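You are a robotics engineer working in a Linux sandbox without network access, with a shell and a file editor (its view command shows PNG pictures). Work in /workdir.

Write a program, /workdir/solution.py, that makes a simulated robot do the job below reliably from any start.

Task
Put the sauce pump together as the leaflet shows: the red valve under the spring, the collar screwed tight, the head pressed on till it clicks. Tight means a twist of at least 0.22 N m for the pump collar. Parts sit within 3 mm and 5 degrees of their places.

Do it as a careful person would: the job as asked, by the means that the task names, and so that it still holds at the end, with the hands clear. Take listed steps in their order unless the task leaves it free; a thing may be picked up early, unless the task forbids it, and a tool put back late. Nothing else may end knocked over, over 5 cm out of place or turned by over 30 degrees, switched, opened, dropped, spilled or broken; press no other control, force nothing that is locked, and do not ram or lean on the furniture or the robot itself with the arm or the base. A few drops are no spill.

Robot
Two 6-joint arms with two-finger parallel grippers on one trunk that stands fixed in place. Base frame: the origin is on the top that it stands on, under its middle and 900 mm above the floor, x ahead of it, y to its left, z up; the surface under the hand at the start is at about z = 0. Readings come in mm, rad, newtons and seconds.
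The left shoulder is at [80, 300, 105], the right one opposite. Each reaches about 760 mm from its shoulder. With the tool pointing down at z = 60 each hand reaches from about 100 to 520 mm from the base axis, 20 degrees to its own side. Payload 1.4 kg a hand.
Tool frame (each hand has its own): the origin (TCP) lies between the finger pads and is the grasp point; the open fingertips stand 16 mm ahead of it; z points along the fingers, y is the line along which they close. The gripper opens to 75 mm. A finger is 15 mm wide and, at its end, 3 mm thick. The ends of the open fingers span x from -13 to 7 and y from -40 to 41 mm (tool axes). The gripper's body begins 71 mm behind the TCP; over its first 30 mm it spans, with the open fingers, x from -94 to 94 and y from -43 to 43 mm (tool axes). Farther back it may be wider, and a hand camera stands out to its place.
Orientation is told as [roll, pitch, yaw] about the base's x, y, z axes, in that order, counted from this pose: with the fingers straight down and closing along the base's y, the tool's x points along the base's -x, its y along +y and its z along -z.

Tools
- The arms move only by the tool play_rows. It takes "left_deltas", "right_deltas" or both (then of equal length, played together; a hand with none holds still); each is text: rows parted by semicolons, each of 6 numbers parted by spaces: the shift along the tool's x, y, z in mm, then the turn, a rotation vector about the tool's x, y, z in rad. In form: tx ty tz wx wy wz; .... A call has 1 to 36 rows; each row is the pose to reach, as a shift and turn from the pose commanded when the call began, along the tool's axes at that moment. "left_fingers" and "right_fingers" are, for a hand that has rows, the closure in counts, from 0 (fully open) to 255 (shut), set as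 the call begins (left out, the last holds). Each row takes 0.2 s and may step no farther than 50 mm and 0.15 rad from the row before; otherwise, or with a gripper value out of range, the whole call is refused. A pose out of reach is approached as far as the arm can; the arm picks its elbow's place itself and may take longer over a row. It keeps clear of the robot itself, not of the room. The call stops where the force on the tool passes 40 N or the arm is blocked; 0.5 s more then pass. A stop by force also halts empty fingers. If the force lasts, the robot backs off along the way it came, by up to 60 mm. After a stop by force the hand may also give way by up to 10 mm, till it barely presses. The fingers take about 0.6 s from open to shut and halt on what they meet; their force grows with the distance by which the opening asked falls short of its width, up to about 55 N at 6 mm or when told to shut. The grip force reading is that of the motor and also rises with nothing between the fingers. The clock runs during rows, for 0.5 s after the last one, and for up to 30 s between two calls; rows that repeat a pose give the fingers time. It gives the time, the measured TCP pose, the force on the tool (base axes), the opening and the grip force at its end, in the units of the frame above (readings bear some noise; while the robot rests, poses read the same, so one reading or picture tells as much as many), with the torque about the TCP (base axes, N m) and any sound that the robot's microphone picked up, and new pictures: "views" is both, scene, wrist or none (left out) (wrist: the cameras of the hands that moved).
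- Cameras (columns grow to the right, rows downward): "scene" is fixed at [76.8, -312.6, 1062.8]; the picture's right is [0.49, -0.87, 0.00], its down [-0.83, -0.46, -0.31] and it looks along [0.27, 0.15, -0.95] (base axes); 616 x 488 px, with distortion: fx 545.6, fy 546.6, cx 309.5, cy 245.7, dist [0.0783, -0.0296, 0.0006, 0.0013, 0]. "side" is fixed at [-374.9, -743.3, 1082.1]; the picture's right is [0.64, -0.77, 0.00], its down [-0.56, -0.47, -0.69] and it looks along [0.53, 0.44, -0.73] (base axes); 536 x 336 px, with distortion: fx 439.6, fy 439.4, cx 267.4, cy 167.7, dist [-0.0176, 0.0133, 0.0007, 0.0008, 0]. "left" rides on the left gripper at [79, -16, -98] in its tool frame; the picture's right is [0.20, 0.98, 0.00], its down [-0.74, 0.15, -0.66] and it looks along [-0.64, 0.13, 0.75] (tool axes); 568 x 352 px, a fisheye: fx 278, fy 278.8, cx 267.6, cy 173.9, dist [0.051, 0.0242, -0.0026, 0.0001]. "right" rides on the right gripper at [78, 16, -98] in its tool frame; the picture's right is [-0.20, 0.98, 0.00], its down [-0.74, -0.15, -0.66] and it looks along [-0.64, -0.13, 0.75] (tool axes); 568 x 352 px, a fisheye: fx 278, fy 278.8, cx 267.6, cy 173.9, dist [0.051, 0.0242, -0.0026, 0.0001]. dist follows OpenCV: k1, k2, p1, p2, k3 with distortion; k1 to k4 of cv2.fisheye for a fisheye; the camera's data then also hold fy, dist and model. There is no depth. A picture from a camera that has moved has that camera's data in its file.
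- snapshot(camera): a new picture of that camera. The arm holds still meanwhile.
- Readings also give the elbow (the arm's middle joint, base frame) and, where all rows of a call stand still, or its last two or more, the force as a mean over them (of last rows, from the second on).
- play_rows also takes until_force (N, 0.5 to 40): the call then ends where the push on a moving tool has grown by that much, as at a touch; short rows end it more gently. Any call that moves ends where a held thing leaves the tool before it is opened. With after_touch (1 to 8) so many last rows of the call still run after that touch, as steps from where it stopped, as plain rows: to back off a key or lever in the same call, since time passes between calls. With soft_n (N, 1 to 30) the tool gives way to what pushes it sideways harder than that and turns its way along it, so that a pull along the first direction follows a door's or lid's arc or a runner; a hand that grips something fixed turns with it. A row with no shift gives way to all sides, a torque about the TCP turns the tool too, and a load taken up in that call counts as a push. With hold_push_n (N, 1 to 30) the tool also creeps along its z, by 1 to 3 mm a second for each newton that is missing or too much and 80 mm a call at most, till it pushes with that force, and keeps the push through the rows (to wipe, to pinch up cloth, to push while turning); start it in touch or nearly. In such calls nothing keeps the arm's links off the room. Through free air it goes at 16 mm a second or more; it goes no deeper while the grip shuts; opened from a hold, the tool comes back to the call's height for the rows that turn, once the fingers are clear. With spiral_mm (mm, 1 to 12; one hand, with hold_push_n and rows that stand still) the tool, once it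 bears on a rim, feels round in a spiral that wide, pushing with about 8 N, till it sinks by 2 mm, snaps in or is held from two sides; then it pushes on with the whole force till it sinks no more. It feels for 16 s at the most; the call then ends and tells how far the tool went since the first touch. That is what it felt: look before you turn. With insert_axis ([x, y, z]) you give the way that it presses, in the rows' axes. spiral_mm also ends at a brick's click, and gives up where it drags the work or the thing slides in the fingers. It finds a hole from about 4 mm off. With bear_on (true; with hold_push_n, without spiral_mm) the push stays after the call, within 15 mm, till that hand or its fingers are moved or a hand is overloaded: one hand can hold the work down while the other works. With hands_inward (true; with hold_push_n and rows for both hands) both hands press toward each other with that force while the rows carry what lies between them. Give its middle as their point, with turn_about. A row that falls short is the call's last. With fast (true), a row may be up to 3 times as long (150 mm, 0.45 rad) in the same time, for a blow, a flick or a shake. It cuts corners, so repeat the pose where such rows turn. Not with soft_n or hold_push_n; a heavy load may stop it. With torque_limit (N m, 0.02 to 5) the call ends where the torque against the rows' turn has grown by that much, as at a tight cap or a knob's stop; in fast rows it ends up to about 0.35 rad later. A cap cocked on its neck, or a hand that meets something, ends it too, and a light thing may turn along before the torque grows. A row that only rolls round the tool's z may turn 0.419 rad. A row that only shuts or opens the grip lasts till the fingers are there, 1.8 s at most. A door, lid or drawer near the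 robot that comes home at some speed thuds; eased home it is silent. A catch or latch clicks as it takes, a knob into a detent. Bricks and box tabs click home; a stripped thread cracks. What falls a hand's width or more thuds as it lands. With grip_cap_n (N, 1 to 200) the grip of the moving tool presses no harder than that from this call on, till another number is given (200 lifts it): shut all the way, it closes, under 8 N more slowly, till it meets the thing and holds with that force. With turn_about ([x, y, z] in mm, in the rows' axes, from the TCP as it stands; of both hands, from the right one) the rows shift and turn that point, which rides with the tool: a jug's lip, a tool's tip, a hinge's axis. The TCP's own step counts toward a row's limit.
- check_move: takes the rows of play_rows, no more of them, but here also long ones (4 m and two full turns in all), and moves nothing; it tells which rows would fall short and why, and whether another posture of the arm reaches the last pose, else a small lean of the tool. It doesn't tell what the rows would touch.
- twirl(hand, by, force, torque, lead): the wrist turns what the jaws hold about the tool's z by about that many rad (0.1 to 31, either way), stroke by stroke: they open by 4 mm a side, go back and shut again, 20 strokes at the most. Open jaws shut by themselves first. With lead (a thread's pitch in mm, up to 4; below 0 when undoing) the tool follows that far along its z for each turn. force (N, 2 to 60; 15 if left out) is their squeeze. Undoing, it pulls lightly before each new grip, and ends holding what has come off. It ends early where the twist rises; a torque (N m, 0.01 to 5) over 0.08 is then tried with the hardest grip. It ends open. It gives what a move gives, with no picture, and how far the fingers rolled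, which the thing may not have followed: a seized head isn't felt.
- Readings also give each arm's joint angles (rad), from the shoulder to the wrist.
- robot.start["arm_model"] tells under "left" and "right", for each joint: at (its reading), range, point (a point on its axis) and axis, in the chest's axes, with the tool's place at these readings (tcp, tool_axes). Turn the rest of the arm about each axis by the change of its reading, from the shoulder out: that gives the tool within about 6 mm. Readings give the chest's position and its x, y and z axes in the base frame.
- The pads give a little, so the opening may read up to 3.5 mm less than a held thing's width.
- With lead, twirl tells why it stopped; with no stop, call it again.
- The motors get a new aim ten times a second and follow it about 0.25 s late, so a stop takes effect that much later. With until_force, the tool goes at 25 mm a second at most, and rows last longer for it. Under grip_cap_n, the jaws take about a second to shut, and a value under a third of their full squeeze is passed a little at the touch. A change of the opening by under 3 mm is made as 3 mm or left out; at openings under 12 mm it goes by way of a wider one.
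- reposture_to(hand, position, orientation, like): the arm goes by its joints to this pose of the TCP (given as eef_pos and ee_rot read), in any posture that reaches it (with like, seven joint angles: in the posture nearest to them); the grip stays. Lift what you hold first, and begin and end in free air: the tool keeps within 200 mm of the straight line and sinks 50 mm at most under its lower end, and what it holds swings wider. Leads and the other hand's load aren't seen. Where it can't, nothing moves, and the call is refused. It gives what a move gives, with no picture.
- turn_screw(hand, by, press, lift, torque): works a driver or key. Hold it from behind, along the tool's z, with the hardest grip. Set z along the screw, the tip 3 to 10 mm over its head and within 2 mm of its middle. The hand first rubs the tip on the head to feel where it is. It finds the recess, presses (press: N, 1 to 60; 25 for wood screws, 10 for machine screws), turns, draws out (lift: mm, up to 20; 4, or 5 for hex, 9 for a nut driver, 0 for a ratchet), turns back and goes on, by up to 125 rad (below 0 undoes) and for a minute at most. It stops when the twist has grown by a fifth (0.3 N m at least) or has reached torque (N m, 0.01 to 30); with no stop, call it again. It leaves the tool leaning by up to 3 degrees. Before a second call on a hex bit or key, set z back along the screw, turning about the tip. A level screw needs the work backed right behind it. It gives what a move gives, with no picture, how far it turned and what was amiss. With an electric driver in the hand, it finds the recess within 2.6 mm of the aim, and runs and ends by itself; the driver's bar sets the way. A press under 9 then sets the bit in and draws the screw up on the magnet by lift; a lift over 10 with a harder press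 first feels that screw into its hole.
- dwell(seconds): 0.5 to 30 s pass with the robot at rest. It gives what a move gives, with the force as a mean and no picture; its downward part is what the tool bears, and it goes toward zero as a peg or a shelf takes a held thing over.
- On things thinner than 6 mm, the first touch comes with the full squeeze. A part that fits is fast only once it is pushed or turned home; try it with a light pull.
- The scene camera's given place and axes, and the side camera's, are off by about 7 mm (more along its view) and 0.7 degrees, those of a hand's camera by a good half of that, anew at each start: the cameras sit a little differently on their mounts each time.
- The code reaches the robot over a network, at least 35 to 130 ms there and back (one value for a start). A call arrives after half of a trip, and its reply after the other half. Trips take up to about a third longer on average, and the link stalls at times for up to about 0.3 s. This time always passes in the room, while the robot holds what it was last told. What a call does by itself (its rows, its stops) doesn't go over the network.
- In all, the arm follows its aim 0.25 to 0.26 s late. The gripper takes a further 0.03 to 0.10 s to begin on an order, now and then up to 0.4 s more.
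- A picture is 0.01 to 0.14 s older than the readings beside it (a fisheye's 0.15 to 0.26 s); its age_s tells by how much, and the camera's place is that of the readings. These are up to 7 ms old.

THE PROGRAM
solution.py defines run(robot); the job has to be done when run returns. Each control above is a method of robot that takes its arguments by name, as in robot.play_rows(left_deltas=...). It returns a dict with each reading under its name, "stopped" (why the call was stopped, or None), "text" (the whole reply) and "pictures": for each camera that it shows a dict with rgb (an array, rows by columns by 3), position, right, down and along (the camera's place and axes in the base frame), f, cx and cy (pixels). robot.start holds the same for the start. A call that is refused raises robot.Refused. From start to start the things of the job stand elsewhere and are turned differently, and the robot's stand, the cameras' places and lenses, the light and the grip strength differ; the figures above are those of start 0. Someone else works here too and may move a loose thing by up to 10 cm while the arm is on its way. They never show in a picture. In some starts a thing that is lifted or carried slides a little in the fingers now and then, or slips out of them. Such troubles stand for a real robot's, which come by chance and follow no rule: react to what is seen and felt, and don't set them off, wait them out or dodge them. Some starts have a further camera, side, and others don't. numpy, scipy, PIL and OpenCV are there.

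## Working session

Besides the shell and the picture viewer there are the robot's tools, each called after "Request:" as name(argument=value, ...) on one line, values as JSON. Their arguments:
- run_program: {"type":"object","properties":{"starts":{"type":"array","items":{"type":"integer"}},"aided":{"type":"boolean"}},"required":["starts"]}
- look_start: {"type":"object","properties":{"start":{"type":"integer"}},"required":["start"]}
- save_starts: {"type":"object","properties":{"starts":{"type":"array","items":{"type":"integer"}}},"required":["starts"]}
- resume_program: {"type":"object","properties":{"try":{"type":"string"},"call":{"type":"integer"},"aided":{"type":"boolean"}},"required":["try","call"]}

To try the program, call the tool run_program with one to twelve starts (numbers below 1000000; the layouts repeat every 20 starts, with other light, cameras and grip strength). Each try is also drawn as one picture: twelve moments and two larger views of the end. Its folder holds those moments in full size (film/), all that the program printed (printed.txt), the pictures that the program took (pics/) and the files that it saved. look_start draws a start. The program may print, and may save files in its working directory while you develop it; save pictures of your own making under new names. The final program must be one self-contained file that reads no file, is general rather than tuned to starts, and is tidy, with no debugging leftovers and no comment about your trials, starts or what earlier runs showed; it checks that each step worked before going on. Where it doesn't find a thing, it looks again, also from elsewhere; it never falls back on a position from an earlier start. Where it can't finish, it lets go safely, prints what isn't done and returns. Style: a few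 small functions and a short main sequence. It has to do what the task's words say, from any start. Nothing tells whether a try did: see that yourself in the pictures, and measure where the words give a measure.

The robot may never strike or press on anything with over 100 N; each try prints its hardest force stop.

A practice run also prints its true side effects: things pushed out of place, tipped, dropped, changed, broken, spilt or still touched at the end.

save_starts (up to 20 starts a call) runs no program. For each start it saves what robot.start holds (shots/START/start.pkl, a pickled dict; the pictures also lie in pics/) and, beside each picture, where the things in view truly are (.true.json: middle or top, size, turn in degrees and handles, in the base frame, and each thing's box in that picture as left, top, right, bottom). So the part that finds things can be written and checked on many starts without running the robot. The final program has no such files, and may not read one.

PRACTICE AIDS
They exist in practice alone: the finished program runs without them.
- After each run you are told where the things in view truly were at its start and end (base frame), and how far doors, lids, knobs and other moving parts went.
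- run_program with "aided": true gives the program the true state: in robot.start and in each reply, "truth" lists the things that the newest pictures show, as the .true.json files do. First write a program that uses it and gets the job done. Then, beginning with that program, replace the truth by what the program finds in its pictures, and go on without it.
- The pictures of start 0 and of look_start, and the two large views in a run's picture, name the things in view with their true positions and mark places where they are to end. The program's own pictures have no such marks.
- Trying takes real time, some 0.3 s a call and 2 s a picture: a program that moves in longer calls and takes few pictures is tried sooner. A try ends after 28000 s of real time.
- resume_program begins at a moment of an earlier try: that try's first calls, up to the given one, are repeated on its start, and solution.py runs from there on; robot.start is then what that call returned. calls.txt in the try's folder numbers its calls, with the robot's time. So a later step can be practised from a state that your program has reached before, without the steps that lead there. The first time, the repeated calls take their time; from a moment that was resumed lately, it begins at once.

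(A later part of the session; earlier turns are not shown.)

```bash
cd /workdir && cat src/f_job.py src/h_main.py
```

```text
# ---------------------------------------------------------------- the work top

BERTHS = (1.3, 1.6, 2, 2.5, 3)  # ever wider berths to give the other arm, until the robot is content
NEAR = 190  # how near a hand's camera is brought to what it looks at


def parked(arm):
    return solve_joints(arm.side, tool_pose([60, 560 * arm.side, 240], 90 * DEG * arm.side, 25 * DEG))


class Bench:
    """What is known of the work top and of the pump so far, and ways to learn more."""

    def __init__(self, robot):
        self.rig, self.parts = Rig(robot), pump_parts()
        self.arms, self.crock = list(self.rig.arms.values()), self.parts["crock"]
        self.board, self.floor, self.views, self.fixtures, self.fitted = None, None, [], [], []
        self.errand = None  # the arm that was last sent to work, and the joints that it was sent to

    def covers(self, *without):
        return [part for part in self.parts.values() if part.pose is not None and part not in without]

    def things(self, *without, pump=0.5):
        """All that the arms keep clear of, the pump by this berth; while a part is missing, it may stand anywhere."""
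        missing, unknown = [part for part in self.parts.values() if part.pose is None], []
        if missing:
            height = max(part.length for part in missing) + 18
            unknown.append(Thing("unknown", [box((-230, 200), (-400, 400), (0, height))], self.board.pose, 0.6))
        if missing and self.fitted:
            height = max(part.mouth + part.length for part in missing)
            unknown.append(Thing("unknown", [slab(120, 120, 20, 100, height)], self.crock.pose, 0.6))
        known = [replace(part, berth=pump) if part in self.fitted else part for part in self.covers(*without)]
        return self.fixtures + unknown + known

    def obstacles(self, arm, berth, then=()):
        """These and the other arm, where it is and where it goes then."""
        other = self.rig.other(arm)
        pieces = [piece for joints in (other.joints(), *then) for piece in limbs(other, joints, other.opening())]
        return self.things(arm.load, pump=1.0) + [replace(piece, berth=berth) for piece in pieces]

    def travel(self, arm, joints, parking=False):
        if np.isnan(joints).any():
            raise NoWay(f"a place is out of the {arm.name} arm's reach")
        self.errand = self.errand if parking else (arm, joints)
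        for berth in BERTHS:
            way = route(arm, joints, self.obstacles(arm, berth))
            if self.rig.allows(arm, way) or parking and berth == BERTHS[-1]:
                break
        else:
            raise NoWay(f"the {arm.name} arm would come too near the robot")
        arm.swing(*way, opening=None if arm.load else 75)

    def park(self, *arms):
        for arm in arms:
            if abs(arm.joints() - parked(arm)).max() > 0.1:
                self.travel(arm, parked(arm), parking=True)

    def look(self, camera):
        self.views.append(self.rig.look(camera))
        return self.views[-1]

    def take_post(self, arm, target, down, near, side=None, then=()):
        """Sets the arm's camera on the target, as nearly as may be that many degrees above it, that near, and on that
        side; it leaves the other arm room to go through the joints in then."""
        joints, aside = lookouts(arm, target, near)
        eyes = place(arm.model.tool(joints) @ arm.model.mount)
        lines = unit(eyes - target)
        costs = abs(np.arcsin(lines[:, 2]) / DEG - down) / 15 + norm(eyes - target, axis=1) / 70 + abs(joints[:, 5]) / 4 + aside
        if side is not None:
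            costs += 4 * norm(unit(lines[:, :2]) - unit(side[:2]), axis=1)
        for cover in self.obstacles(arm, 1):
            costs += 5 * cover.hides(target, eyes) * (cover.distance(target[None]) > 6)
        joints = joints[np.argsort(costs)]
        for berth in BERTHS:
            obstacles = self.obstacles(arm, berth, then)
            while len(joints) and not (clear := clearance(limbs(arm, joints[:60], 75), obstacles, 26.0) > 25).any():
                joints = joints[60:]
            if len(joints):
                post, joints = joints[clear.argmax()], joints[clear.argmax() + 1:]
                with suppress(NoWay):
                    way = route(arm, post, self.obstacles(arm, berth))
                    if self.rig.allows(arm, way, then):
                        arm.swing(*way, opening=75)
                        return True
        return False

    def look_round(self, target, down, near=NEAR):
        """Takes two near pictures of a place, from the left and from the right."""
        views = []
        for side in (1, -1):
            arm = self.arms[int(target[1] + 170 * side < 0)]
            self.park(self.rig.other(arm))
            if self.take_post(arm, target, down, near, side * Y - 0.8 * X):
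                views.append(self.look(arm.name))
        return views

    def calibrate(self):
        for arm in self.arms:
            heading = -arm.side * arm.joints()[0]
            raised = tool_pose(place(shift([60, 300 * arm.side, 240]) @ turn(Z, heading) @ shift(280 * X)), heading, 25 * DEG)
            arm.swing(solve_joints(arm.side, raised), parked(arm), opening=75)
        self.board = find_board(self.look("scene"))
        for arm in self.arms:
            looks = np.array(LOOKS) * [1, arm.side, 1, arm.side * DEG, DEG, arm.side * DEG]
            stops = solve_joints(arm.side, tool_pose(looks[:, :3], *looks[:, 3:].T))
            for joints in stops:
                arm.swing(joints)
                self.look(arm.name)
            arm.swing(stops[0], parked(arm))
        calibrate(self.rig, self.views, self.board)
        balance_colours(self.rig, self.views, self.board)
        self.fixtures = fixtures(self.board)

    def scan(self, down=55):
        """Takes pictures of the whole board from above."""
        self.park(*self.arms)
        self.look("scene")
        spots = place(self.board.pose @ shift(np.outer([270, 90, -90, -270], Y)))
        for arm in self.arms:
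            for spot in spots[::arm.side]:
                if arm.side * spot[1] > -200 and self.take_post(arm, spot, down, 290):
                    self.look(arm.name)
            self.park(arm)

    def locate(self, part, hints=(), dropped=False):
        """Finds a part in the pictures so far; while they leave doubt, looks nearer, farther afield and from elsewhere."""
        part.pose = None
        for attempt, sure in enumerate((0.38, 0.29, 0.24, 0.2, 0.17)):
            found = find(self.views, part, self.board, 90 if attempt < 3 else 220, self.covers())
            if dropped:
                deck = self.crock.pose @ shift(((105 if self.fitted else 100) - BOARD_TOP) * Z)
                found += find(self.views, part, Thing("deck", [slab(114, 114, 10, 0, BOARD_TOP)], deck), 0, self.covers())
            if len(hints):
                pose, score = find_near(self.views, part, hints, self.covers() + [self.board])
                found.append((pose, 1.3 * score))
            found = best_first(found)
            rivals = [score - 0.25 for pose, score in found if norm(place(pose - found[0][0])) > 30]
            if found and found[0][1] > sure + 0.5 * max(rivals + [0]):
                part.pose = found[0][0]
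                return
            if attempt == 2 or not found:
                self.scan(35 + 8 * attempt)
            for pose, _ in found[:1 + (attempt > 0)]:
                self.look_round(place(pose @ shift(part.middle)), 55 - 6 * attempt)
        raise Trouble(f"the {part.name} is nowhere to be seen")

    def find_label(self):
        """Turns the crock's frame so that its x points to the label."""
        for _ in range(4):
            shares = label_shares(self.views, self.crock, self.covers(self.crock))
            guesses = np.where(np.isnan(shares), 0.33, shares)
            if np.sort(guesses)[-1] > np.sort(guesses)[-2] + 0.15:
                self.move_pump(self.crock.pose @ turn(Z, guesses.argmax() * 90 * DEG) @ inv(self.crock.pose))
                self.rig.up, self.floor = self.crock.pose[:3, 2], self.crock.pose[2, 3]
                return
            for side in np.argsort(-guesses)[:2]:
                face = self.crock.pose @ turn(Z, side * 90 * DEG) @ shift([65, 0, 45])
                arm = self.arms[int(face[1, 3] + 400 * face[1, 0] < 0)]
                self.park(self.rig.other(arm))
                if self.take_post(arm, place(face), 35, 220, face[:3, 0]):
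                    self.look(arm.name)
        raise Trouble("the crock's label is not to be seen")

    def survey(self):
        self.calibrate()
        self.scan()
        plunger, socketed = self.parts["plunger"], self.board.pose @ shift(PLUNGER_SOCKET)
        if find_near(self.views, plunger, [socketed], [self.board])[1] > 0.13:
            plunger.pose = socketed
        for name in ("crock", "lid", "barrel", "collar", "head", "first ring", "second ring", "valve", "spring"):
            self.locate(self.parts[name])
        if plunger.pose is None:
            self.locate(plunger, [socketed])
        self.find_label()

    def find_again(self, part):
        """Looks how a part has come to lie that was just set down."""
        self.views.clear()
        self.look_round(place(part.pose @ shift(part.middle)), 55)
        self.locate(part, [part.pose])

    def survey_again(self, handled):
        """Takes new pictures, and looks for the part that was handled last and for all that is no longer where it was."""
        hints = []
        if handled.pose is not None and handled not in self.fitted:
            if not (handled.name in SUNK and self.on_pump(handled) and self.height(handled) < handled.seat + handled.spare):
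                hints, handled.pose = [handled.pose], None
        self.views.clear()
        self.scan()
        if self.fitted:
            self.find_pump()
        for part in self.covers(*self.fitted, handled, *[self.crock] * bool(self.fitted)):
            pose, score = refit(self.views, part, part.pose, self.board, self.covers(part))
            part.pose = None if score < 0.15 else pose if score > 0.3 else part.pose
        if self.crock.pose is None:
            self.locate(self.crock)
            self.find_label()
        if hints and norm(place(hints[0] - self.crock.pose)[:2]) < 25:
            lowest = handled.mouth - handled.length / 2 if handled.name in SUNK else handled.seat - 7
            hints.extend(self.crock.pose @ shift(np.arange(handled.mouth, lowest, -8)[:, None] * Z))
        for part in self.parts.values():
            if part.pose is None:
                self.locate(part, hints * (part is handled), dropped=part is handled)

    def find_pump(self):
        """Finds the crock with all that is on it, in case that it was moved."""
        pump = replace(self.crock, solids=joined(self.crock, *(part for part in self.fitted if part.name not in SUNK)))
        before, others = self.crock.pose, self.covers(self.crock, *self.fitted)
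        pose, score = refit(self.views, pump, before, self.board, others)
        pose, score = best_first(find(self.views, pump, self.board, 90, others) + [(pose, 1.2 * score)])[0]
        if norm(place(pose - before)) > 20 and score > 0.15:
            self.move_pump(pose @ inv(before))
            self.find_label()
            self.seat(self.fitted)
        self.find_lid()

    def find_lid(self):
        """Brings the pump's pose up to date by its lid. Returns how that lies, and where the crock truly stands under it."""
        lid, others = self.parts["lid"], self.covers(self.crock, *self.fitted)
        top = Thing("lid", joined(*(part for part in self.fitted if part.name not in SUNK)), lid.pose)
        views = self.look_round(place(lid.pose), 30, 210)
        if len(views) < 2:
            raise Trouble("the hands cannot look at the pump")
        top.pose, _ = fit(views, top, freedoms((5, 5, 3), (1, 1, 3)), others + [self.crock])
        crock = self.crock.at(shift((self.floor - self.crock.pose[2, 3]) * Z) @ self.crock.pose)
        crock.pose, _ = fit(views, crock, freedoms((6, 6, 0), (0, 0, 4)), others + [top])
        looses = [freedoms((1.5, 1.5, 1.5), (2, 2, 1.5)), freedoms((2, 2, 0), (0, 0, 1.5))]
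        (pose, score), (stand, _) = fit_pair(views, [top, crock], looses, [10 * Z, 80 * Z], others)
        if score < 0.2:
            raise Trouble("the pump is not where it was")
        self.move_pump(shift(place(pose - lid.pose)) @ lid.pose @ turn(Z, yaw(inv(lid.pose) @ pose)) @ inv(lid.pose))
        return pose, stand

    def on_pump(self, part):
        local = inv(self.crock.pose) @ part.pose
        return norm(local[:2, 3]) < 7 and abs(local[2, 2]) > 0.95 and part.seat - 15 < self.height(part) < part.mouth - 1

    def height(self, part):
        """Of the part's lower end, counted from the crock's underside."""
        return min((inv(self.crock.pose) @ pose)[2, 3] for pose in same_poses(part, part.pose))

    def seat(self, parts):
        for part in parts:
            part.pose = self.crock.pose @ shift(part.seat * Z)

    def move_pump(self, move):
        for part in {self.crock, *self.fitted}:
            part.pose = move @ part.pose
# ---------------------------------------------------------------- the job

def stand_clear(bench):
    """Lets go of whatever is held and takes the hands away, as far as that can be done."""
    for step in (lambda: free_hands(bench), *(lambda arm=arm: bench.park(arm) for arm in bench.arms)):
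        try:
            step()
        except SETBACKS as trouble:
            print(f"The hands may not be clear, as {trouble}.")


def run(robot):
    cv2.setNumThreads(0)
    bench = Bench(robot)
    steps = list(bench.parts.values())[1:]
    try:
        bench.survey()
        persist(bench, stand_firm, bench.crock)
        for part in steps:
            mount(bench, part)
        print("The pump is together.")
    except SETBACKS as trouble:
        print(f"Stopping, as {trouble}. Not done: {', '.join(part.name for part in steps if part not in bench.fitted)}.")
    stand_clear(bench)
```

```bash
cd /workdir && sed -n 338,480p src/a_core.py
```

```text
            if stopped or norm(self.at(PINCH) - self.at(PINCH, rows[-1])) > 30:
                raise Trouble(f"the {self.name} arm was stopped on its way")

    def line(self, goal, step=15.0):
        """Joints along the straight way to a tool pose."""
        start = self.pose()
        move = to_row(inv(start) @ goal)
        count = min(26, int(max(norm(move[:3]) / step, norm(move[3:]) / 0.08)) + 1)
        path = self.model.solve(start @ from_row(np.linspace(0, 1, count + 1)[1:, None] * move))
        if np.isnan(path).any():
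            raise Trouble(f"a place is out of the {self.name} arm's reach")
        return path

    def slide(self, goal, step=15.0, **options):
        path = self.line(goal, step)
        return self.play([*path, path[-1], path[-1]], **options)

    def at(self, point, joints=None):
        """Where a point of the tool's frame is, or would be at these joints."""
        return place(self.model.tool(self.joints() if joints is None else joints) @ shift(point))

    def slopes(self, point):
        """How it moves with each joint."""
        return (self.at(point, self.joints() + 1e-4 * np.eye(6)) - self.at(point)) / 1e-4

    def reach(self, point, targets):
        """Joints that take it to these near places by shoulder and elbow alone; the wrist would stick."""
        joints, steps = np.tile(self.aim, (len(targets), 1)), inv(self.slopes(point)[:3])
        for _ in range(3):
            joints[:, :3] += (targets - self.at(point, joints)) @ steps
        return joints

    def settle(self, goal, point, step=15.0):
        """Goes straight to a tool pose, and corrects until this point of the tool's frame is in its place or something
        is in the way. Returns how far off it stays."""
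        target = place(goal @ shift(point))
        self.slide(goal, step)
        for within in (1.0, 1.2, 1.5):
            if norm((target - self.at(point)) * [1, 1, 0.6]) > within and norm(self.reading("ft_force")) < 11:
                self.play(self.reach(point, [target] * 2), gain=2, soft_n=30)
        if norm(target - self.at(point)) > 4 and norm(self.reading("ft_force")) < 11:
            self.slide(goal, step)
        return norm(target - self.at(point))

    def arrive(self, point, target, onward=0.0):
        """Brings the point down to a place, and that much onward. The joints always come from the same side, so that
        their friction always leaves them equally far behind."""
        above, *path = self.reach(point, target - np.outer([-6, *np.arange(0, onward, 2), onward], self.rig.up))
        run_up = np.copysign(np.maximum(abs(path[0] - above), RUN_UP), path[0] - above + 1e-4)
        self.play([*(path[0] - np.outer([1, 0.65, 0.35, 0.12], run_up)), *path, path[-1]], trust=0.7 * (not onward), soft_n=30)
        self.slack[:3] = np.copysign(BACKLASH, run_up)[:3]

    def wiggle(self, point, radius, force=0.0):
        """Goes round in a widening spiral, bearing down more as it goes, and comes back to its middle."""
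        share = np.linspace(0, 1, 35)[1:]
        radii, angles = radius * np.minimum(0.3 + 0.9 * share, 5 - 5 * share), 11 * np.pi * share
        across = np.cross(self.rig.up, np.c_[radii * np.cos(angles), radii * np.sin(angles), 0 * share])
        path = self.reach(point, self.at(point) + across - np.outer(2.5 * share - 1, self.rig.up))
        wound = np.outer(force * np.minimum(3 * share, 1), COMPLIANCE * (self.slopes(point) @ self.rig.up))
        self.play(path - wound, trust=0, soft_n=30)
        if force:
            self.ease_off()

    def push(self):
        return self.reading("ft_force") @ self.rig.up

    def lower(self, goal, point, force, stray=np.inf):
        """Goes straight down to a tool pose or a snap, pushing with about that force at the most, and then eases off.

        The soft joints are wound up just as an upright force bends them, and the point is steered back if it drifts aside
        all the same; it gives up where that is by more than stray. Returns how far it stays above its goal."""
        def height(joints=None):
            return (self.at(point, joints) - place(goal @ shift(point))) @ up

        def line(level):
            return self.model.solve(shift(level * up + steer + flex) @ goal)

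        up, steer, flex, options = self.rig.up, 0 * Z, 0 * Z, {"soft_n": 30} if force <= 15 else {}
        inward = unit((place(self.model.links(self.aim)[0]) - place(goal)) * [1, 1, 0])
        top, now = height(self.aim), height()
        astray, lag, sliding, snaps = self.aim - line(top), now - top, False, self.rig.snaps
        for call in range(60):
            rises = self.slopes(point) @ up
            bend, give, spare = -COMPLIANCE * rises, COMPLIANCE @ rises ** 2, force - self.push()
            load = min(max(self.push() - 3, 0), max(lag - 1.5, 0) / give * 2)
            flex = (0.065 * load + 1.6 * ramp(load, 13, 22)) * inward  # the readings move this far as the links bend
            drift = self.at(point) - place(goal @ shift(point)) - now * up - flex
            stuck = lag > 2.5 and (spare < 0 or lag > 3 + 1.3 * force * give)
            if now + 0.3 * load < 0.5 or stuck or load > 4 and norm(drift) > stray or self.rig.snaps > snaps:
                break
            steer = np.clip(0.85 * steer - 0.7 * max(norm(drift) - 2, 0) * unit(drift) * (lag > 2.5 and call > 0), -8, 8)
            if sliding or lag < 2.5:
                stride, wind = np.clip(min(now / 2 - 4, spare / 2.5 + 3), 2, 6), 0
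            else:
                stride, wind = 0, np.clip(0.6 * give * (spare + 2), 1.5, 6)
            level, wound = now - np.clip(lag, 0, 2) - stride, max(lag - 2, 0) + wind
            aim = line(level) + astray * np.clip(1 - (top - level) / 15, 0, 1) + wound * bend / give
            self.play([aim] * 2, gain=0 if call else 6, trust=0, **options)
            sliding, now = now - height() > 0.65 * (stride + wind), height()
            lag = now - level + wound
        if lag > 2.5 or load > 4:
            self.ease_off()
        return height()

    def ease_off(self):
        """Takes the push off what the tool bears on; the readings rise as the arm's links straighten."""
        before, wound = self.at(PINCH), (self.at(PINCH) - self.at(PINCH, self.aim)) @ self.rig.up
        self.play([self.joints()] * 2, gain=0, trust=0)
        for _ in range(2):
            risen, before = (self.at(PINCH) - before) @ self.rig.up, self.at(PINCH)
            if 1.5 < risen < 0.75 * wound:
                self.play([self.joints()] * 2, gain=0, trust=0)
            wound = risen
        if wound > 5:
            self.aim = self.joints()

    def grip(self, opening, **options):
        return self.play([self.aim] * 4, opening, **options)


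class Rig:
    """The robot with its newest readings."""

    def __init__(self, robot):
        self.robot, self.reply, self.snaps = robot, robot.start, 0
        self.up = Z  # the direction against which parts are pushed in
        self.arms = {name: Arm(self, name, side) for name, side in SIDES.items()}
        self.scene_error, self.balance = np.zeros(6), {camera: np.ones(3) for camera in ("scene", *SIDES)}

    def call(self, control, **options):
        try:
            self.reply = getattr(self.robot, control)(**options)
        except self.robot.Refused as refusal:
            raise Trouble(f"{control} was refused: {refusal}") from refusal
        self.snaps += "snap" in str(self.reply.get("heard"))
        for arm in self.arms.values():
            arm.update()
        return self.reply

    def allows(self, arm, waypoints, then=()):
        """Whether the robot, which keeps its arms well apart, would take one along a way and then the other through some joints."""
        other, path = self.other(arm), arm.through(waypoints)
        path = path[::-len(path) // 28][::-1]
```

```bash
cd /workdir && cat src/c_see.py
```

```text
# ---------------------------------------------------------------- seeing

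ANY = (-9, -8, 8, 9)
COLOURS = {  # for warmth, pinkness and brightness: where the likeness begins, is full, is still full, and ends
    "blue": ((-9, -8, -0.35, 0), ANY, ANY),
    "cream": ((0, 0.15, 0.44, 0.56), (-0.36, -0.24, -0.06, 0.03), (-0.9, -0.4, 8, 9)),
    "pale": ((-0.35, -0.1, 0.42, 0.56), (-0.36, -0.24, 0.06, 0.15), (-0.9, -0.4, 8, 9)),
    "white": ((-0.25, -0.03, 0.15, 0.33), (-0.2, -0.09, 0.02, 0.12), (-0.5, -0.05, 8, 9)),
    "red": (ANY, (0.2, 0.55, 8, 9), ANY),
    "yellow": (ANY, (-9, -8, -0.45, -0.22), ANY),
    "brown": ((0.03, 0.25, 8, 9), (-0.05, 0.06, 0.35, 0.55), (-9, -8, 0.1, 0.5)),
    "black": ((-0.42, -0.15, 0.17, 0.42), (-0.22, -0.09, 0.07, 0.17), (-9, -8, -0.25, 0.2)),
    "coil": ((-9, -8, 0.35, 0.7), (-0.3, -0.15, 0.08, 0.2), ANY),
    "hole": (ANY, ANY, (-9, -8, -2.5, 0.8)),
    "steel": (ANY, ANY, ANY)}
STEPS = {"coil": 0.6, "hole": 0.12}  # these are told by a fall of their likeness across the edge


def blur(image, width):
    return cv2.GaussianBlur(image.astype(np.float32), (0, 0), width)


@lru_cache(maxsize=9)
def brightness(view):
    return (view.picture["rgb"].astype(np.float32) / 255) ** 1.5


@lru_cache(maxsize=32)
def likeness(view, colour):
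    """For each pixel, from 0 to 1, how well it could be a surface of that colour; a coil is told by its glitter."""
    balanced = blur(view.picture["rgb"] * view.balance, 2.5 if colour == "coil" else 0.7)
    red, green, blue = np.moveaxis(np.log((balanced + 8) / 128), -1, 0)
    warmth = red - blue
    if colour == "black":  # it mirrors the blue board
        warmth = np.maximum(warmth, np.minimum(warmth + ramp(-green, 0.5, 1.5), 0))
    shares = [np.interp(measure, knots, (0, 1, 1, 0))
              for measure, knots in zip((warmth, red + blue - 2 * green, green), COLOURS[colour])]
    if colour == "coil":
        grey = blur(np.sqrt(view.picture["rgb"].mean(2) / 255), 0.5)
        closed, opened = (cv2.morphologyEx(grey, kind, np.ones((7, 7))) for kind in (cv2.MORPH_CLOSE, cv2.MORPH_OPEN))
        glitter = blur(closed - opened, 1)
        shares.append(ramp(glitter + cv2.morphologyEx(glitter, cv2.MORPH_OPEN, np.ones((6, 6))), 0.04, 0.26))
    return np.prod(shares, axis=0).astype(np.float32)


def shown(view, points, covers):
    """Whether the points lie in the picture with none of the covers before them."""
    pixels, (rows, columns, _) = view.project(points), view.picture["rgb"].shape
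    inside = (pixels > 3).all(-1) & (pixels < [columns - 4, rows - 4]).all(-1)
    for cover in covers + hands(view):
        inside[inside] = ~cover.hides(place(view.pose), points[inside])
    return inside


@dataclass
class Edges:
    """Points of a thing's outline in one picture: their places in the thing's frame, their pixels and outward normals,
    the length of outline that each stands for, and from 0 to 1 how much the picture looks like that edge at OFFSETS."""
    local: np.ndarray
    pixels: np.ndarray
    normals: np.ndarray
    lengths: np.ndarray
    signs: np.ndarray

    def moves(self, view, pose, camera=None):
        """By how many pixels each point moves outwards when the thing takes this pose."""
        return ((view.project(apply(pose, self.local), camera) - self.pixels) * self.normals).sum(-1)


def edge_signs(view, colour, pixels, normals, offsets):
    lines, beside = pixels[:, None] + offsets[:, None] * normals[:, None], normals[:, None, ::-1] * [1, -1]
    inside, outside = (sample(likeness(view, colour), lines + k * normals[:, None]) for k in (-2, 2))
    gate = ramp(inside - outside, 0, STEPS[colour]) if colour in STEPS else inside * (1 - 0.6 * outside)
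    image = likeness(view, colour) if colour == "coil" else brightness(view)
    profiles = sum(sample(image, lines + k * beside) for k in (-1, 0, 1)).reshape(*inside.shape, -1) / 3
    change = norm(np.gradient(profiles, 0.5, axis=1), axis=-1) / (norm(profiles, axis=-1) + 0.3)
    crest = cv2.dilate(np.nan_to_num(change), np.ones((1, 7)))
    return np.nan_to_num(gate * (change / (crest + 1e-6)) ** 2 * crest / (crest + 0.025))


def find_edges(view, thing, covers, offsets):
    found = [(np.zeros((0, 3)), np.zeros((0, 2)), np.zeros((0, 2)), np.zeros(0), np.zeros((0, len(offsets))))]
    for colour, local, outwards, along in thing.outline(place(view.pose)):
        points, outwards, along = apply(thing.pose, local), outwards @ thing.pose[:3, :3].T, along @ thing.pose[:3, :3].T
        kept = shown(view, points, covers) & shown(view, points + 1.5 * unit(outwards), covers)
        if kept.any():
            pixels, normals = pixels_across(view, points[kept], outwards[kept], unit(along[kept]))
            lengths = norm(view.project((points + along)[kept]) - pixels, axis=1)
            found.append((local[kept], pixels, normals, lengths, edge_signs(view, colour, pixels, normals, offsets)))
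    return Edges(*map(np.concatenate, zip(*found)))


def fit(views, thing, freedoms, covers, scales=(1, 0.3), slack=0.6):
    """The pose near the thing's own in which its outline best lies on edges in the pictures, and what share of it does.

    Each freedom is a row of shift and turn, in the thing's frame, by about which the pose may be off;
    the pictures may disagree by about slack mm."""
    random, best = np.random.default_rng(0), np.zeros(len(freedoms))
    for scale in scales:
        if not views:
            return thing.pose, 0.0
        poses = thing.pose @ from_row((best + 0.01 * np.eye(len(best) + 1, len(best), -1)) @ freedoms)
        nearest = min(norm(place(view.pose) - place(poses[0])) / view.picture["f"] for view in views)
        spread = max(norm(to_row(from_row(freedoms))[:, :3], axis=1).max(), 40 * abs(freedoms[:, 3:]).max())
        count = int(np.clip(5 * scale * spread / nearest, 10, 160))
        edges = [find_edges(view, thing.at(poses[0]), covers, np.arange(-count, count + 1) / 2) for view in views]
        slopes = 200 * np.hstack([edge.moves(view, poses[1:]) for edge, view in zip(edges, views)]).astype(np.float32)
        lengths, signs = np.hstack([edge.lengths for edge in edges]), np.vstack([edge.signs for edge in edges])
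        if lengths.sum() < 20:
            return poses[0], 0.0
        steps, middles = np.zeros((1, len(best))), np.arange(len(signs)) * signs.shape[1] + count + 0.5
        for noise in scale * 0.55 ** np.arange(7):
            width = max(0.25 * noise * np.median(norm(slopes, axis=0)), slack / nearest)
            soft = cv2.GaussianBlur(cv2.dilate(signs, np.ones((1, 2 * int(width) + 1))), (0, 1), width + 0.3)
            tries = steps[random.integers(len(steps), size=500)] + noise * random.normal(size=(500, len(best)))
            tries = np.vstack([steps, tries])
            totals = soft.take((middles + np.clip(tries.astype(np.float32) @ slopes, -count, count)).astype(int)) @ lengths
            order = np.argsort(1.5 * ((best + tries) ** 2).sum(1) - totals)[:15]
            steps = tries[order]
        best = best + steps[0]
    return thing.pose @ from_row(best @ freedoms), totals[order[0]] / (lengths.sum() + 30)


def freedoms(shifts, turns, pivot=0 * Z, axes=np.eye(3)):
    """Shifts along three axes and turns about them in degrees, with the turns about the pivot; all in a thing's frame."""
    turned = np.array(turns)[:, None] * DEG * axes
    rows = np.block([[np.array(shifts)[:, None] * axes, 0 * axes], [np.cross(pivot, turned), turned]])
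    return rows[rows.any(1)]


def glimpse(view, thing, point, covers, reach=3.0, sway=0.0):
    """The pose of a thing as this one picture shows it, and how well it fits; it may sway about a point of its own."""
    ray = unit(place(thing.pose @ shift(point)) - place(view.pose))
    across = unit(np.cross(Z, ray))
    axes = np.array([across, np.cross(ray, across), ray]) @ thing.pose[:3, :3]
    square, sways = thing.name in ("crock", "lid"), np.where(Z + (thing.name == "head"), sway, 0)
    loose = np.vstack([freedoms((reach, reach, 1 + square), sways, point, axes), freedoms(0 * Z, 1.5 * square * Z, point)])
    return fit([view], thing, loose, covers, (1, 0.4, 0.15), 0.2)


def outline_errors(view, thing, covers, spread):
    """Finds a thing's outline within about spread mm; returns its errors, in spreads, as a function of its and the camera's pose."""
    reach = max(1.5, spread * view.picture["f"] / norm(place(thing.pose) - place(view.pose)))
    offsets = np.arange(-2 * reach - 2, 2 * reach + 2.1, 0.5)
    edges = find_edges(view, thing, covers, offsets)
    found, strength = strongest_step(edges.signs, offsets, reach)
    return lambda pose, camera: ramp(strength, 0.1, 0.5) / reach * (edges.moves(view, pose, camera) - found)


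def fit_pair(views, things, looses, points, covers, wide=1.0, riding=False):
    """The poses of a part and of what it goes on that two pictures agree on, each with how well it fits.

    The looses are their freedoms, and the points lie where they matter. If riding, the part follows the other thing."""
    def state(x):
        own, other, camera = (from_row(some @ loose) for some, loose in zip(np.split(x, cuts), looses))
        poses = [things[0].pose @ own, things[1].pose @ other]
        poses[0] = poses[1] @ inv(things[1].pose) @ poses[0] if riding else poses[0]
        return poses, [views[0].pose, second @ camera]

    def residuals(x):
        poses, cameras = state(x)
        return 0.4 * np.concatenate([errors(poses[j], cameras[k]) for (k, j), errors in outlines.items()])

    looses = [*looses, freedoms((2.5, 2.5, 2.5), (0.3, 0.3, 0.3), 170 * Z)]
    cuts, second, outlines = np.cumsum([len(loose) for loose in looses[:2]]), views[1].pose, {}
    x, scores = np.zeros(sum(map(len, looses))), np.zeros((2, 2))
    for reach, (k, j) in itertools.product((wide, 0.4), ((0, 1), (1, 1), (0, 0), (1, 0))):
        poses, cameras = state(x)
        views[1].move_to(cameras[1])
        around, sway = covers + [things[1 - j].at(poses[1 - j])], abs(looses[j][:, 3:]).max() / DEG
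        seen, scores[k, j] = glimpse(views[k], things[j].at(poses[j]), points[j], around, reach * (1.5 + 1.5 * j), reach * sway)
        outlines[k, j] = outline_errors(views[k], things[j].at(seen), around, 0.7)
        x = robust_step(residuals, x)
    views[1].move_to(second)
    return [*zip(state(x)[0], scores.mean(0))]


def find_board(scene):
    points = np.transpose(grid(np.arange(50, 650, 5), np.arange(-650, 650, 5), [BOARD_TOP]))
    blue = np.nan_to_num(sample(likeness(scene, "blue"), scene.project(points))).reshape(120, -1)
    middle = points[cv2.blur(blue, (124, 52), borderType=cv2.BORDER_CONSTANT).argmax()]
    board = Thing("board", BOARD, shift(middle * [1, 1, 0]))
    pose, score = fit([scene], board, freedoms((25, 25, 15), (0, 0, 3)), [])
    if score < 0.15:
        raise Trouble("the board is not in sight")
    return board.at(shift(-pose[2, 3] * Z) @ pose)


def past_rim(board, points):
    """How far beyond the board's rim the points are, seen from above."""
    return board.solids[0].distance(apply(inv(board.pose), points) * [1, 1, 0] + 6 * Z, 30)


def resting(part, pose, board):
    """The pose, raised or lowered until the part just lies on the board or beside it."""
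    points, up = apply(pose, np.vstack([solid.skin for solid in part.solids])), board.pose[:3, 2]
    return shift((BOARD_TOP * (past_rim(board, points) < 0) - (points - place(board.pose)) @ up).max() * up) @ pose


def vacant(points, board, covers):
    """Whether there is room for a part at these points."""
    return np.min([cover.distance(points) for cover in covers + [Thing("behind", BEHIND, board.pose @ shift(-8 * X))]], axis=0) > 4


def likely_places(views, part, board, margin, covers):
    """Where over the board, or within a margin of it, the pictures agree on the part's colour; the best first."""
    body, step, votes = part.solids[0], 4, []
    size = np.ptp(body.corners, axis=0)
    xs, ys = (np.arange(-half, half, step) for half in board.solids[0].corners.max(0)[:2] + margin)
    flat = apply(board.pose, np.transpose(grid(xs, ys, [0])))
    for height in np.linspace(size.min() / 2, BOARD_TOP + body.centre[2], 3):
        points = flat + height * Z
        seen = np.array([shown(view, points, covers) / norm(points - place(view.pose), axis=1) for view in views])
        likes = np.nan_to_num([sample(likeness(view, body.colour), view.project(points)) for view in views])
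        share = ((seen * likes).sum(0) / (seen.sum(0) + 0.002)).reshape(-1, len(ys))
        votes.append(blur(share ** 2, size[0] / 5 / step) - 0.7 * blur(share ** 2, size[0] / step))
    votes = np.max(votes, axis=0)
    peaks = ((votes == cv2.dilate(votes, np.ones((int(size[0] / step) | 1,) * 2))) & (votes > 0.02)).ravel()
    peaks[peaks] = vacant(flat[peaks] + (BOARD_TOP + 7) * Z, board, covers)
    order = np.argsort(-votes.ravel()[peaks])
    return flat[peaks][order], votes.ravel()[peaks][order]


def best_views(views, point, covers, count):
    seeing = [view for view in views if shown(view, point[None], covers)[0]]
    return sorted(seeing, key=lambda view: norm(place(view.pose) - point) / view.picture["f"])[:count]


def ways_to_lie(part, point, board):
    """Poses in which a part may rest about here: upright, tipped over the board's rim, or on its side."""
    around = np.arange(12) * 30 * DEG
    spins = turn(Z, around[:3] if part.name in ("crock", "lid") else around if part.name == "head" else around[:1])
    turns, size = [spins], np.ptp(part.solids[0].corners, axis=0)
    rim, ahead, left = past_rim(board, point + np.array([0 * X, X, Y]))
    if size[0] < 60 and size[2] < 30 and -5.9 < rim < size[0] / 2:
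        turns.append(turn(unit(np.array([rim - left, ahead - rim, 0])), 24 * DEG) @ spins)
    if part.turns == 24:
        turns.append(turn(Z, around[:6] if part.reversible else around) @ turn(Y, (72 if size[2] > 60 else 90) * DEG))
    return [resting(part, shift(point) @ turned @ shift(-part.solids[0].centre), board) for turned in np.vstack(turns)]


def refit(views, part, pose, board, covers, reach=4.0):
    """Fits a part's pose to the nearest pictures. It is taken to lie flat unless it fits better aslant: a little
    better where it can hang over the board's rim, or else much better."""
    views, covers = best_views(views, place(pose @ shift(part.middle)), covers, 8), covers + [board]
    pose, score = fit(views, part.at(pose), freedoms([reach] * 3, (8, 8, 8 * (part.turns < 24)), part.middle), covers)
    level = turn(unit(np.cross(Z, pose[:3, 2])) @ pose[:3, :3], -wrap(tilt(pose), 90 * DEG))
    flat = resting(part, pose @ shift(part.middle) @ level @ shift(-part.middle), board)
    spin = 5 * (part.turns < 24 or abs(flat[2, 2]) < 0.5)
    flat, flat_score = fit(views, part.at(flat), freedoms((reach / 2, reach / 2, 1), spin * Z, part.middle, flat[:3, :3]), covers)
    middle, *corners = past_rim(board, apply(pose, np.vstack([part.middle, *(solid.corners for solid in part.solids)])))
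    score *= 0.9 if min(corners) < 3 and (middle > -5.9 or max(corners) > -3 and part.name != "crock") else 0.75
    return (flat, flat_score) if flat_score > score else (pose, score)


def find(views, part, board, margin, covers):
    """Poses that the part may be in, each with how well it fits, the best first."""
    size = np.ptp(part.solids[0].corners, axis=0)
    places, votes = likely_places(views, part, board, margin, covers)
    loose, found = freedoms(np.clip(size / 4, 4, 25), (10, 10, 15 * (part.turns < 24)), part.middle), []
    for point, vote in zip(places[:8], votes):
        if vote < 0.25 * votes[0] or any(score > 0.47 for _, score in found):
            break
        near = best_views(views, point + (BOARD_TOP + part.middle[2]) * Z, covers, 5)
        rough = [fit(near, part.at(pose), loose, covers + [board], (1, 0.4)) for pose in ways_to_lie(part, point, board)]
        fine = [refit(views, part, pose, board, covers, size.max() / 20 + 2) for pose, _ in best_first(rough)[:2]]
        pose, score = best_first(fine)[0]
        found.append((pose, score * (1 if vacant(place(pose @ shift([part.middle])), board, [])[0] else 0.5)))
    return best_first(found)


def find_near(views, part, poses, covers):
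    """The best fit of a part near any of these poses."""
    loose = freedoms((2, 2, 4), (4, 4, 10 * (part.turns < 24)), part.middle)
    return best_first([fit(best_views(views, place(pose @ shift(part.length * Z)), covers, 6), part.at(pose), loose, covers)
                       for pose in poses])[0]


def best_first(fits):
    return sorted(fits, key=lambda result: -result[1])


def label_shares(views, crock, covers):
    """For each of the crock's four sides, how much of a dark label's border the pictures show there; NaN if they cannot."""
    around = unit(np.transpose(grid([0], np.linspace(-1, 1, 12), np.linspace(-1, 1, 12))))
    border, shares = around / abs(around).max(1, keepdims=True), []
    for side in crock.pose @ turn(Z, np.arange(4) * 90 * DEG):
        inner, outer = (apply(side, [57, 0, 53] + border * size) for size in ([0, 30, 18], [0, 44, 32]))
        steps = [np.zeros(0)]
        for view in (view for view in views if unit(place(view.pose) - place(side @ shift(53 * Z))) @ side[:3, 0] > 0.3):
            inside, outside = (sample(blur(view.picture["rgb"][..., 1], 0.7), view.project(points)) for points in (inner, outer))
            steps.append(ramp(outside / (inside + 1), 1.15, 1.5)[shown(view, inner, covers) & shown(view, outer, covers)])
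        shares.append(np.hstack(steps).mean() if len(np.hstack(steps)) > 70 else np.nan)
    return np.array(shares)
```

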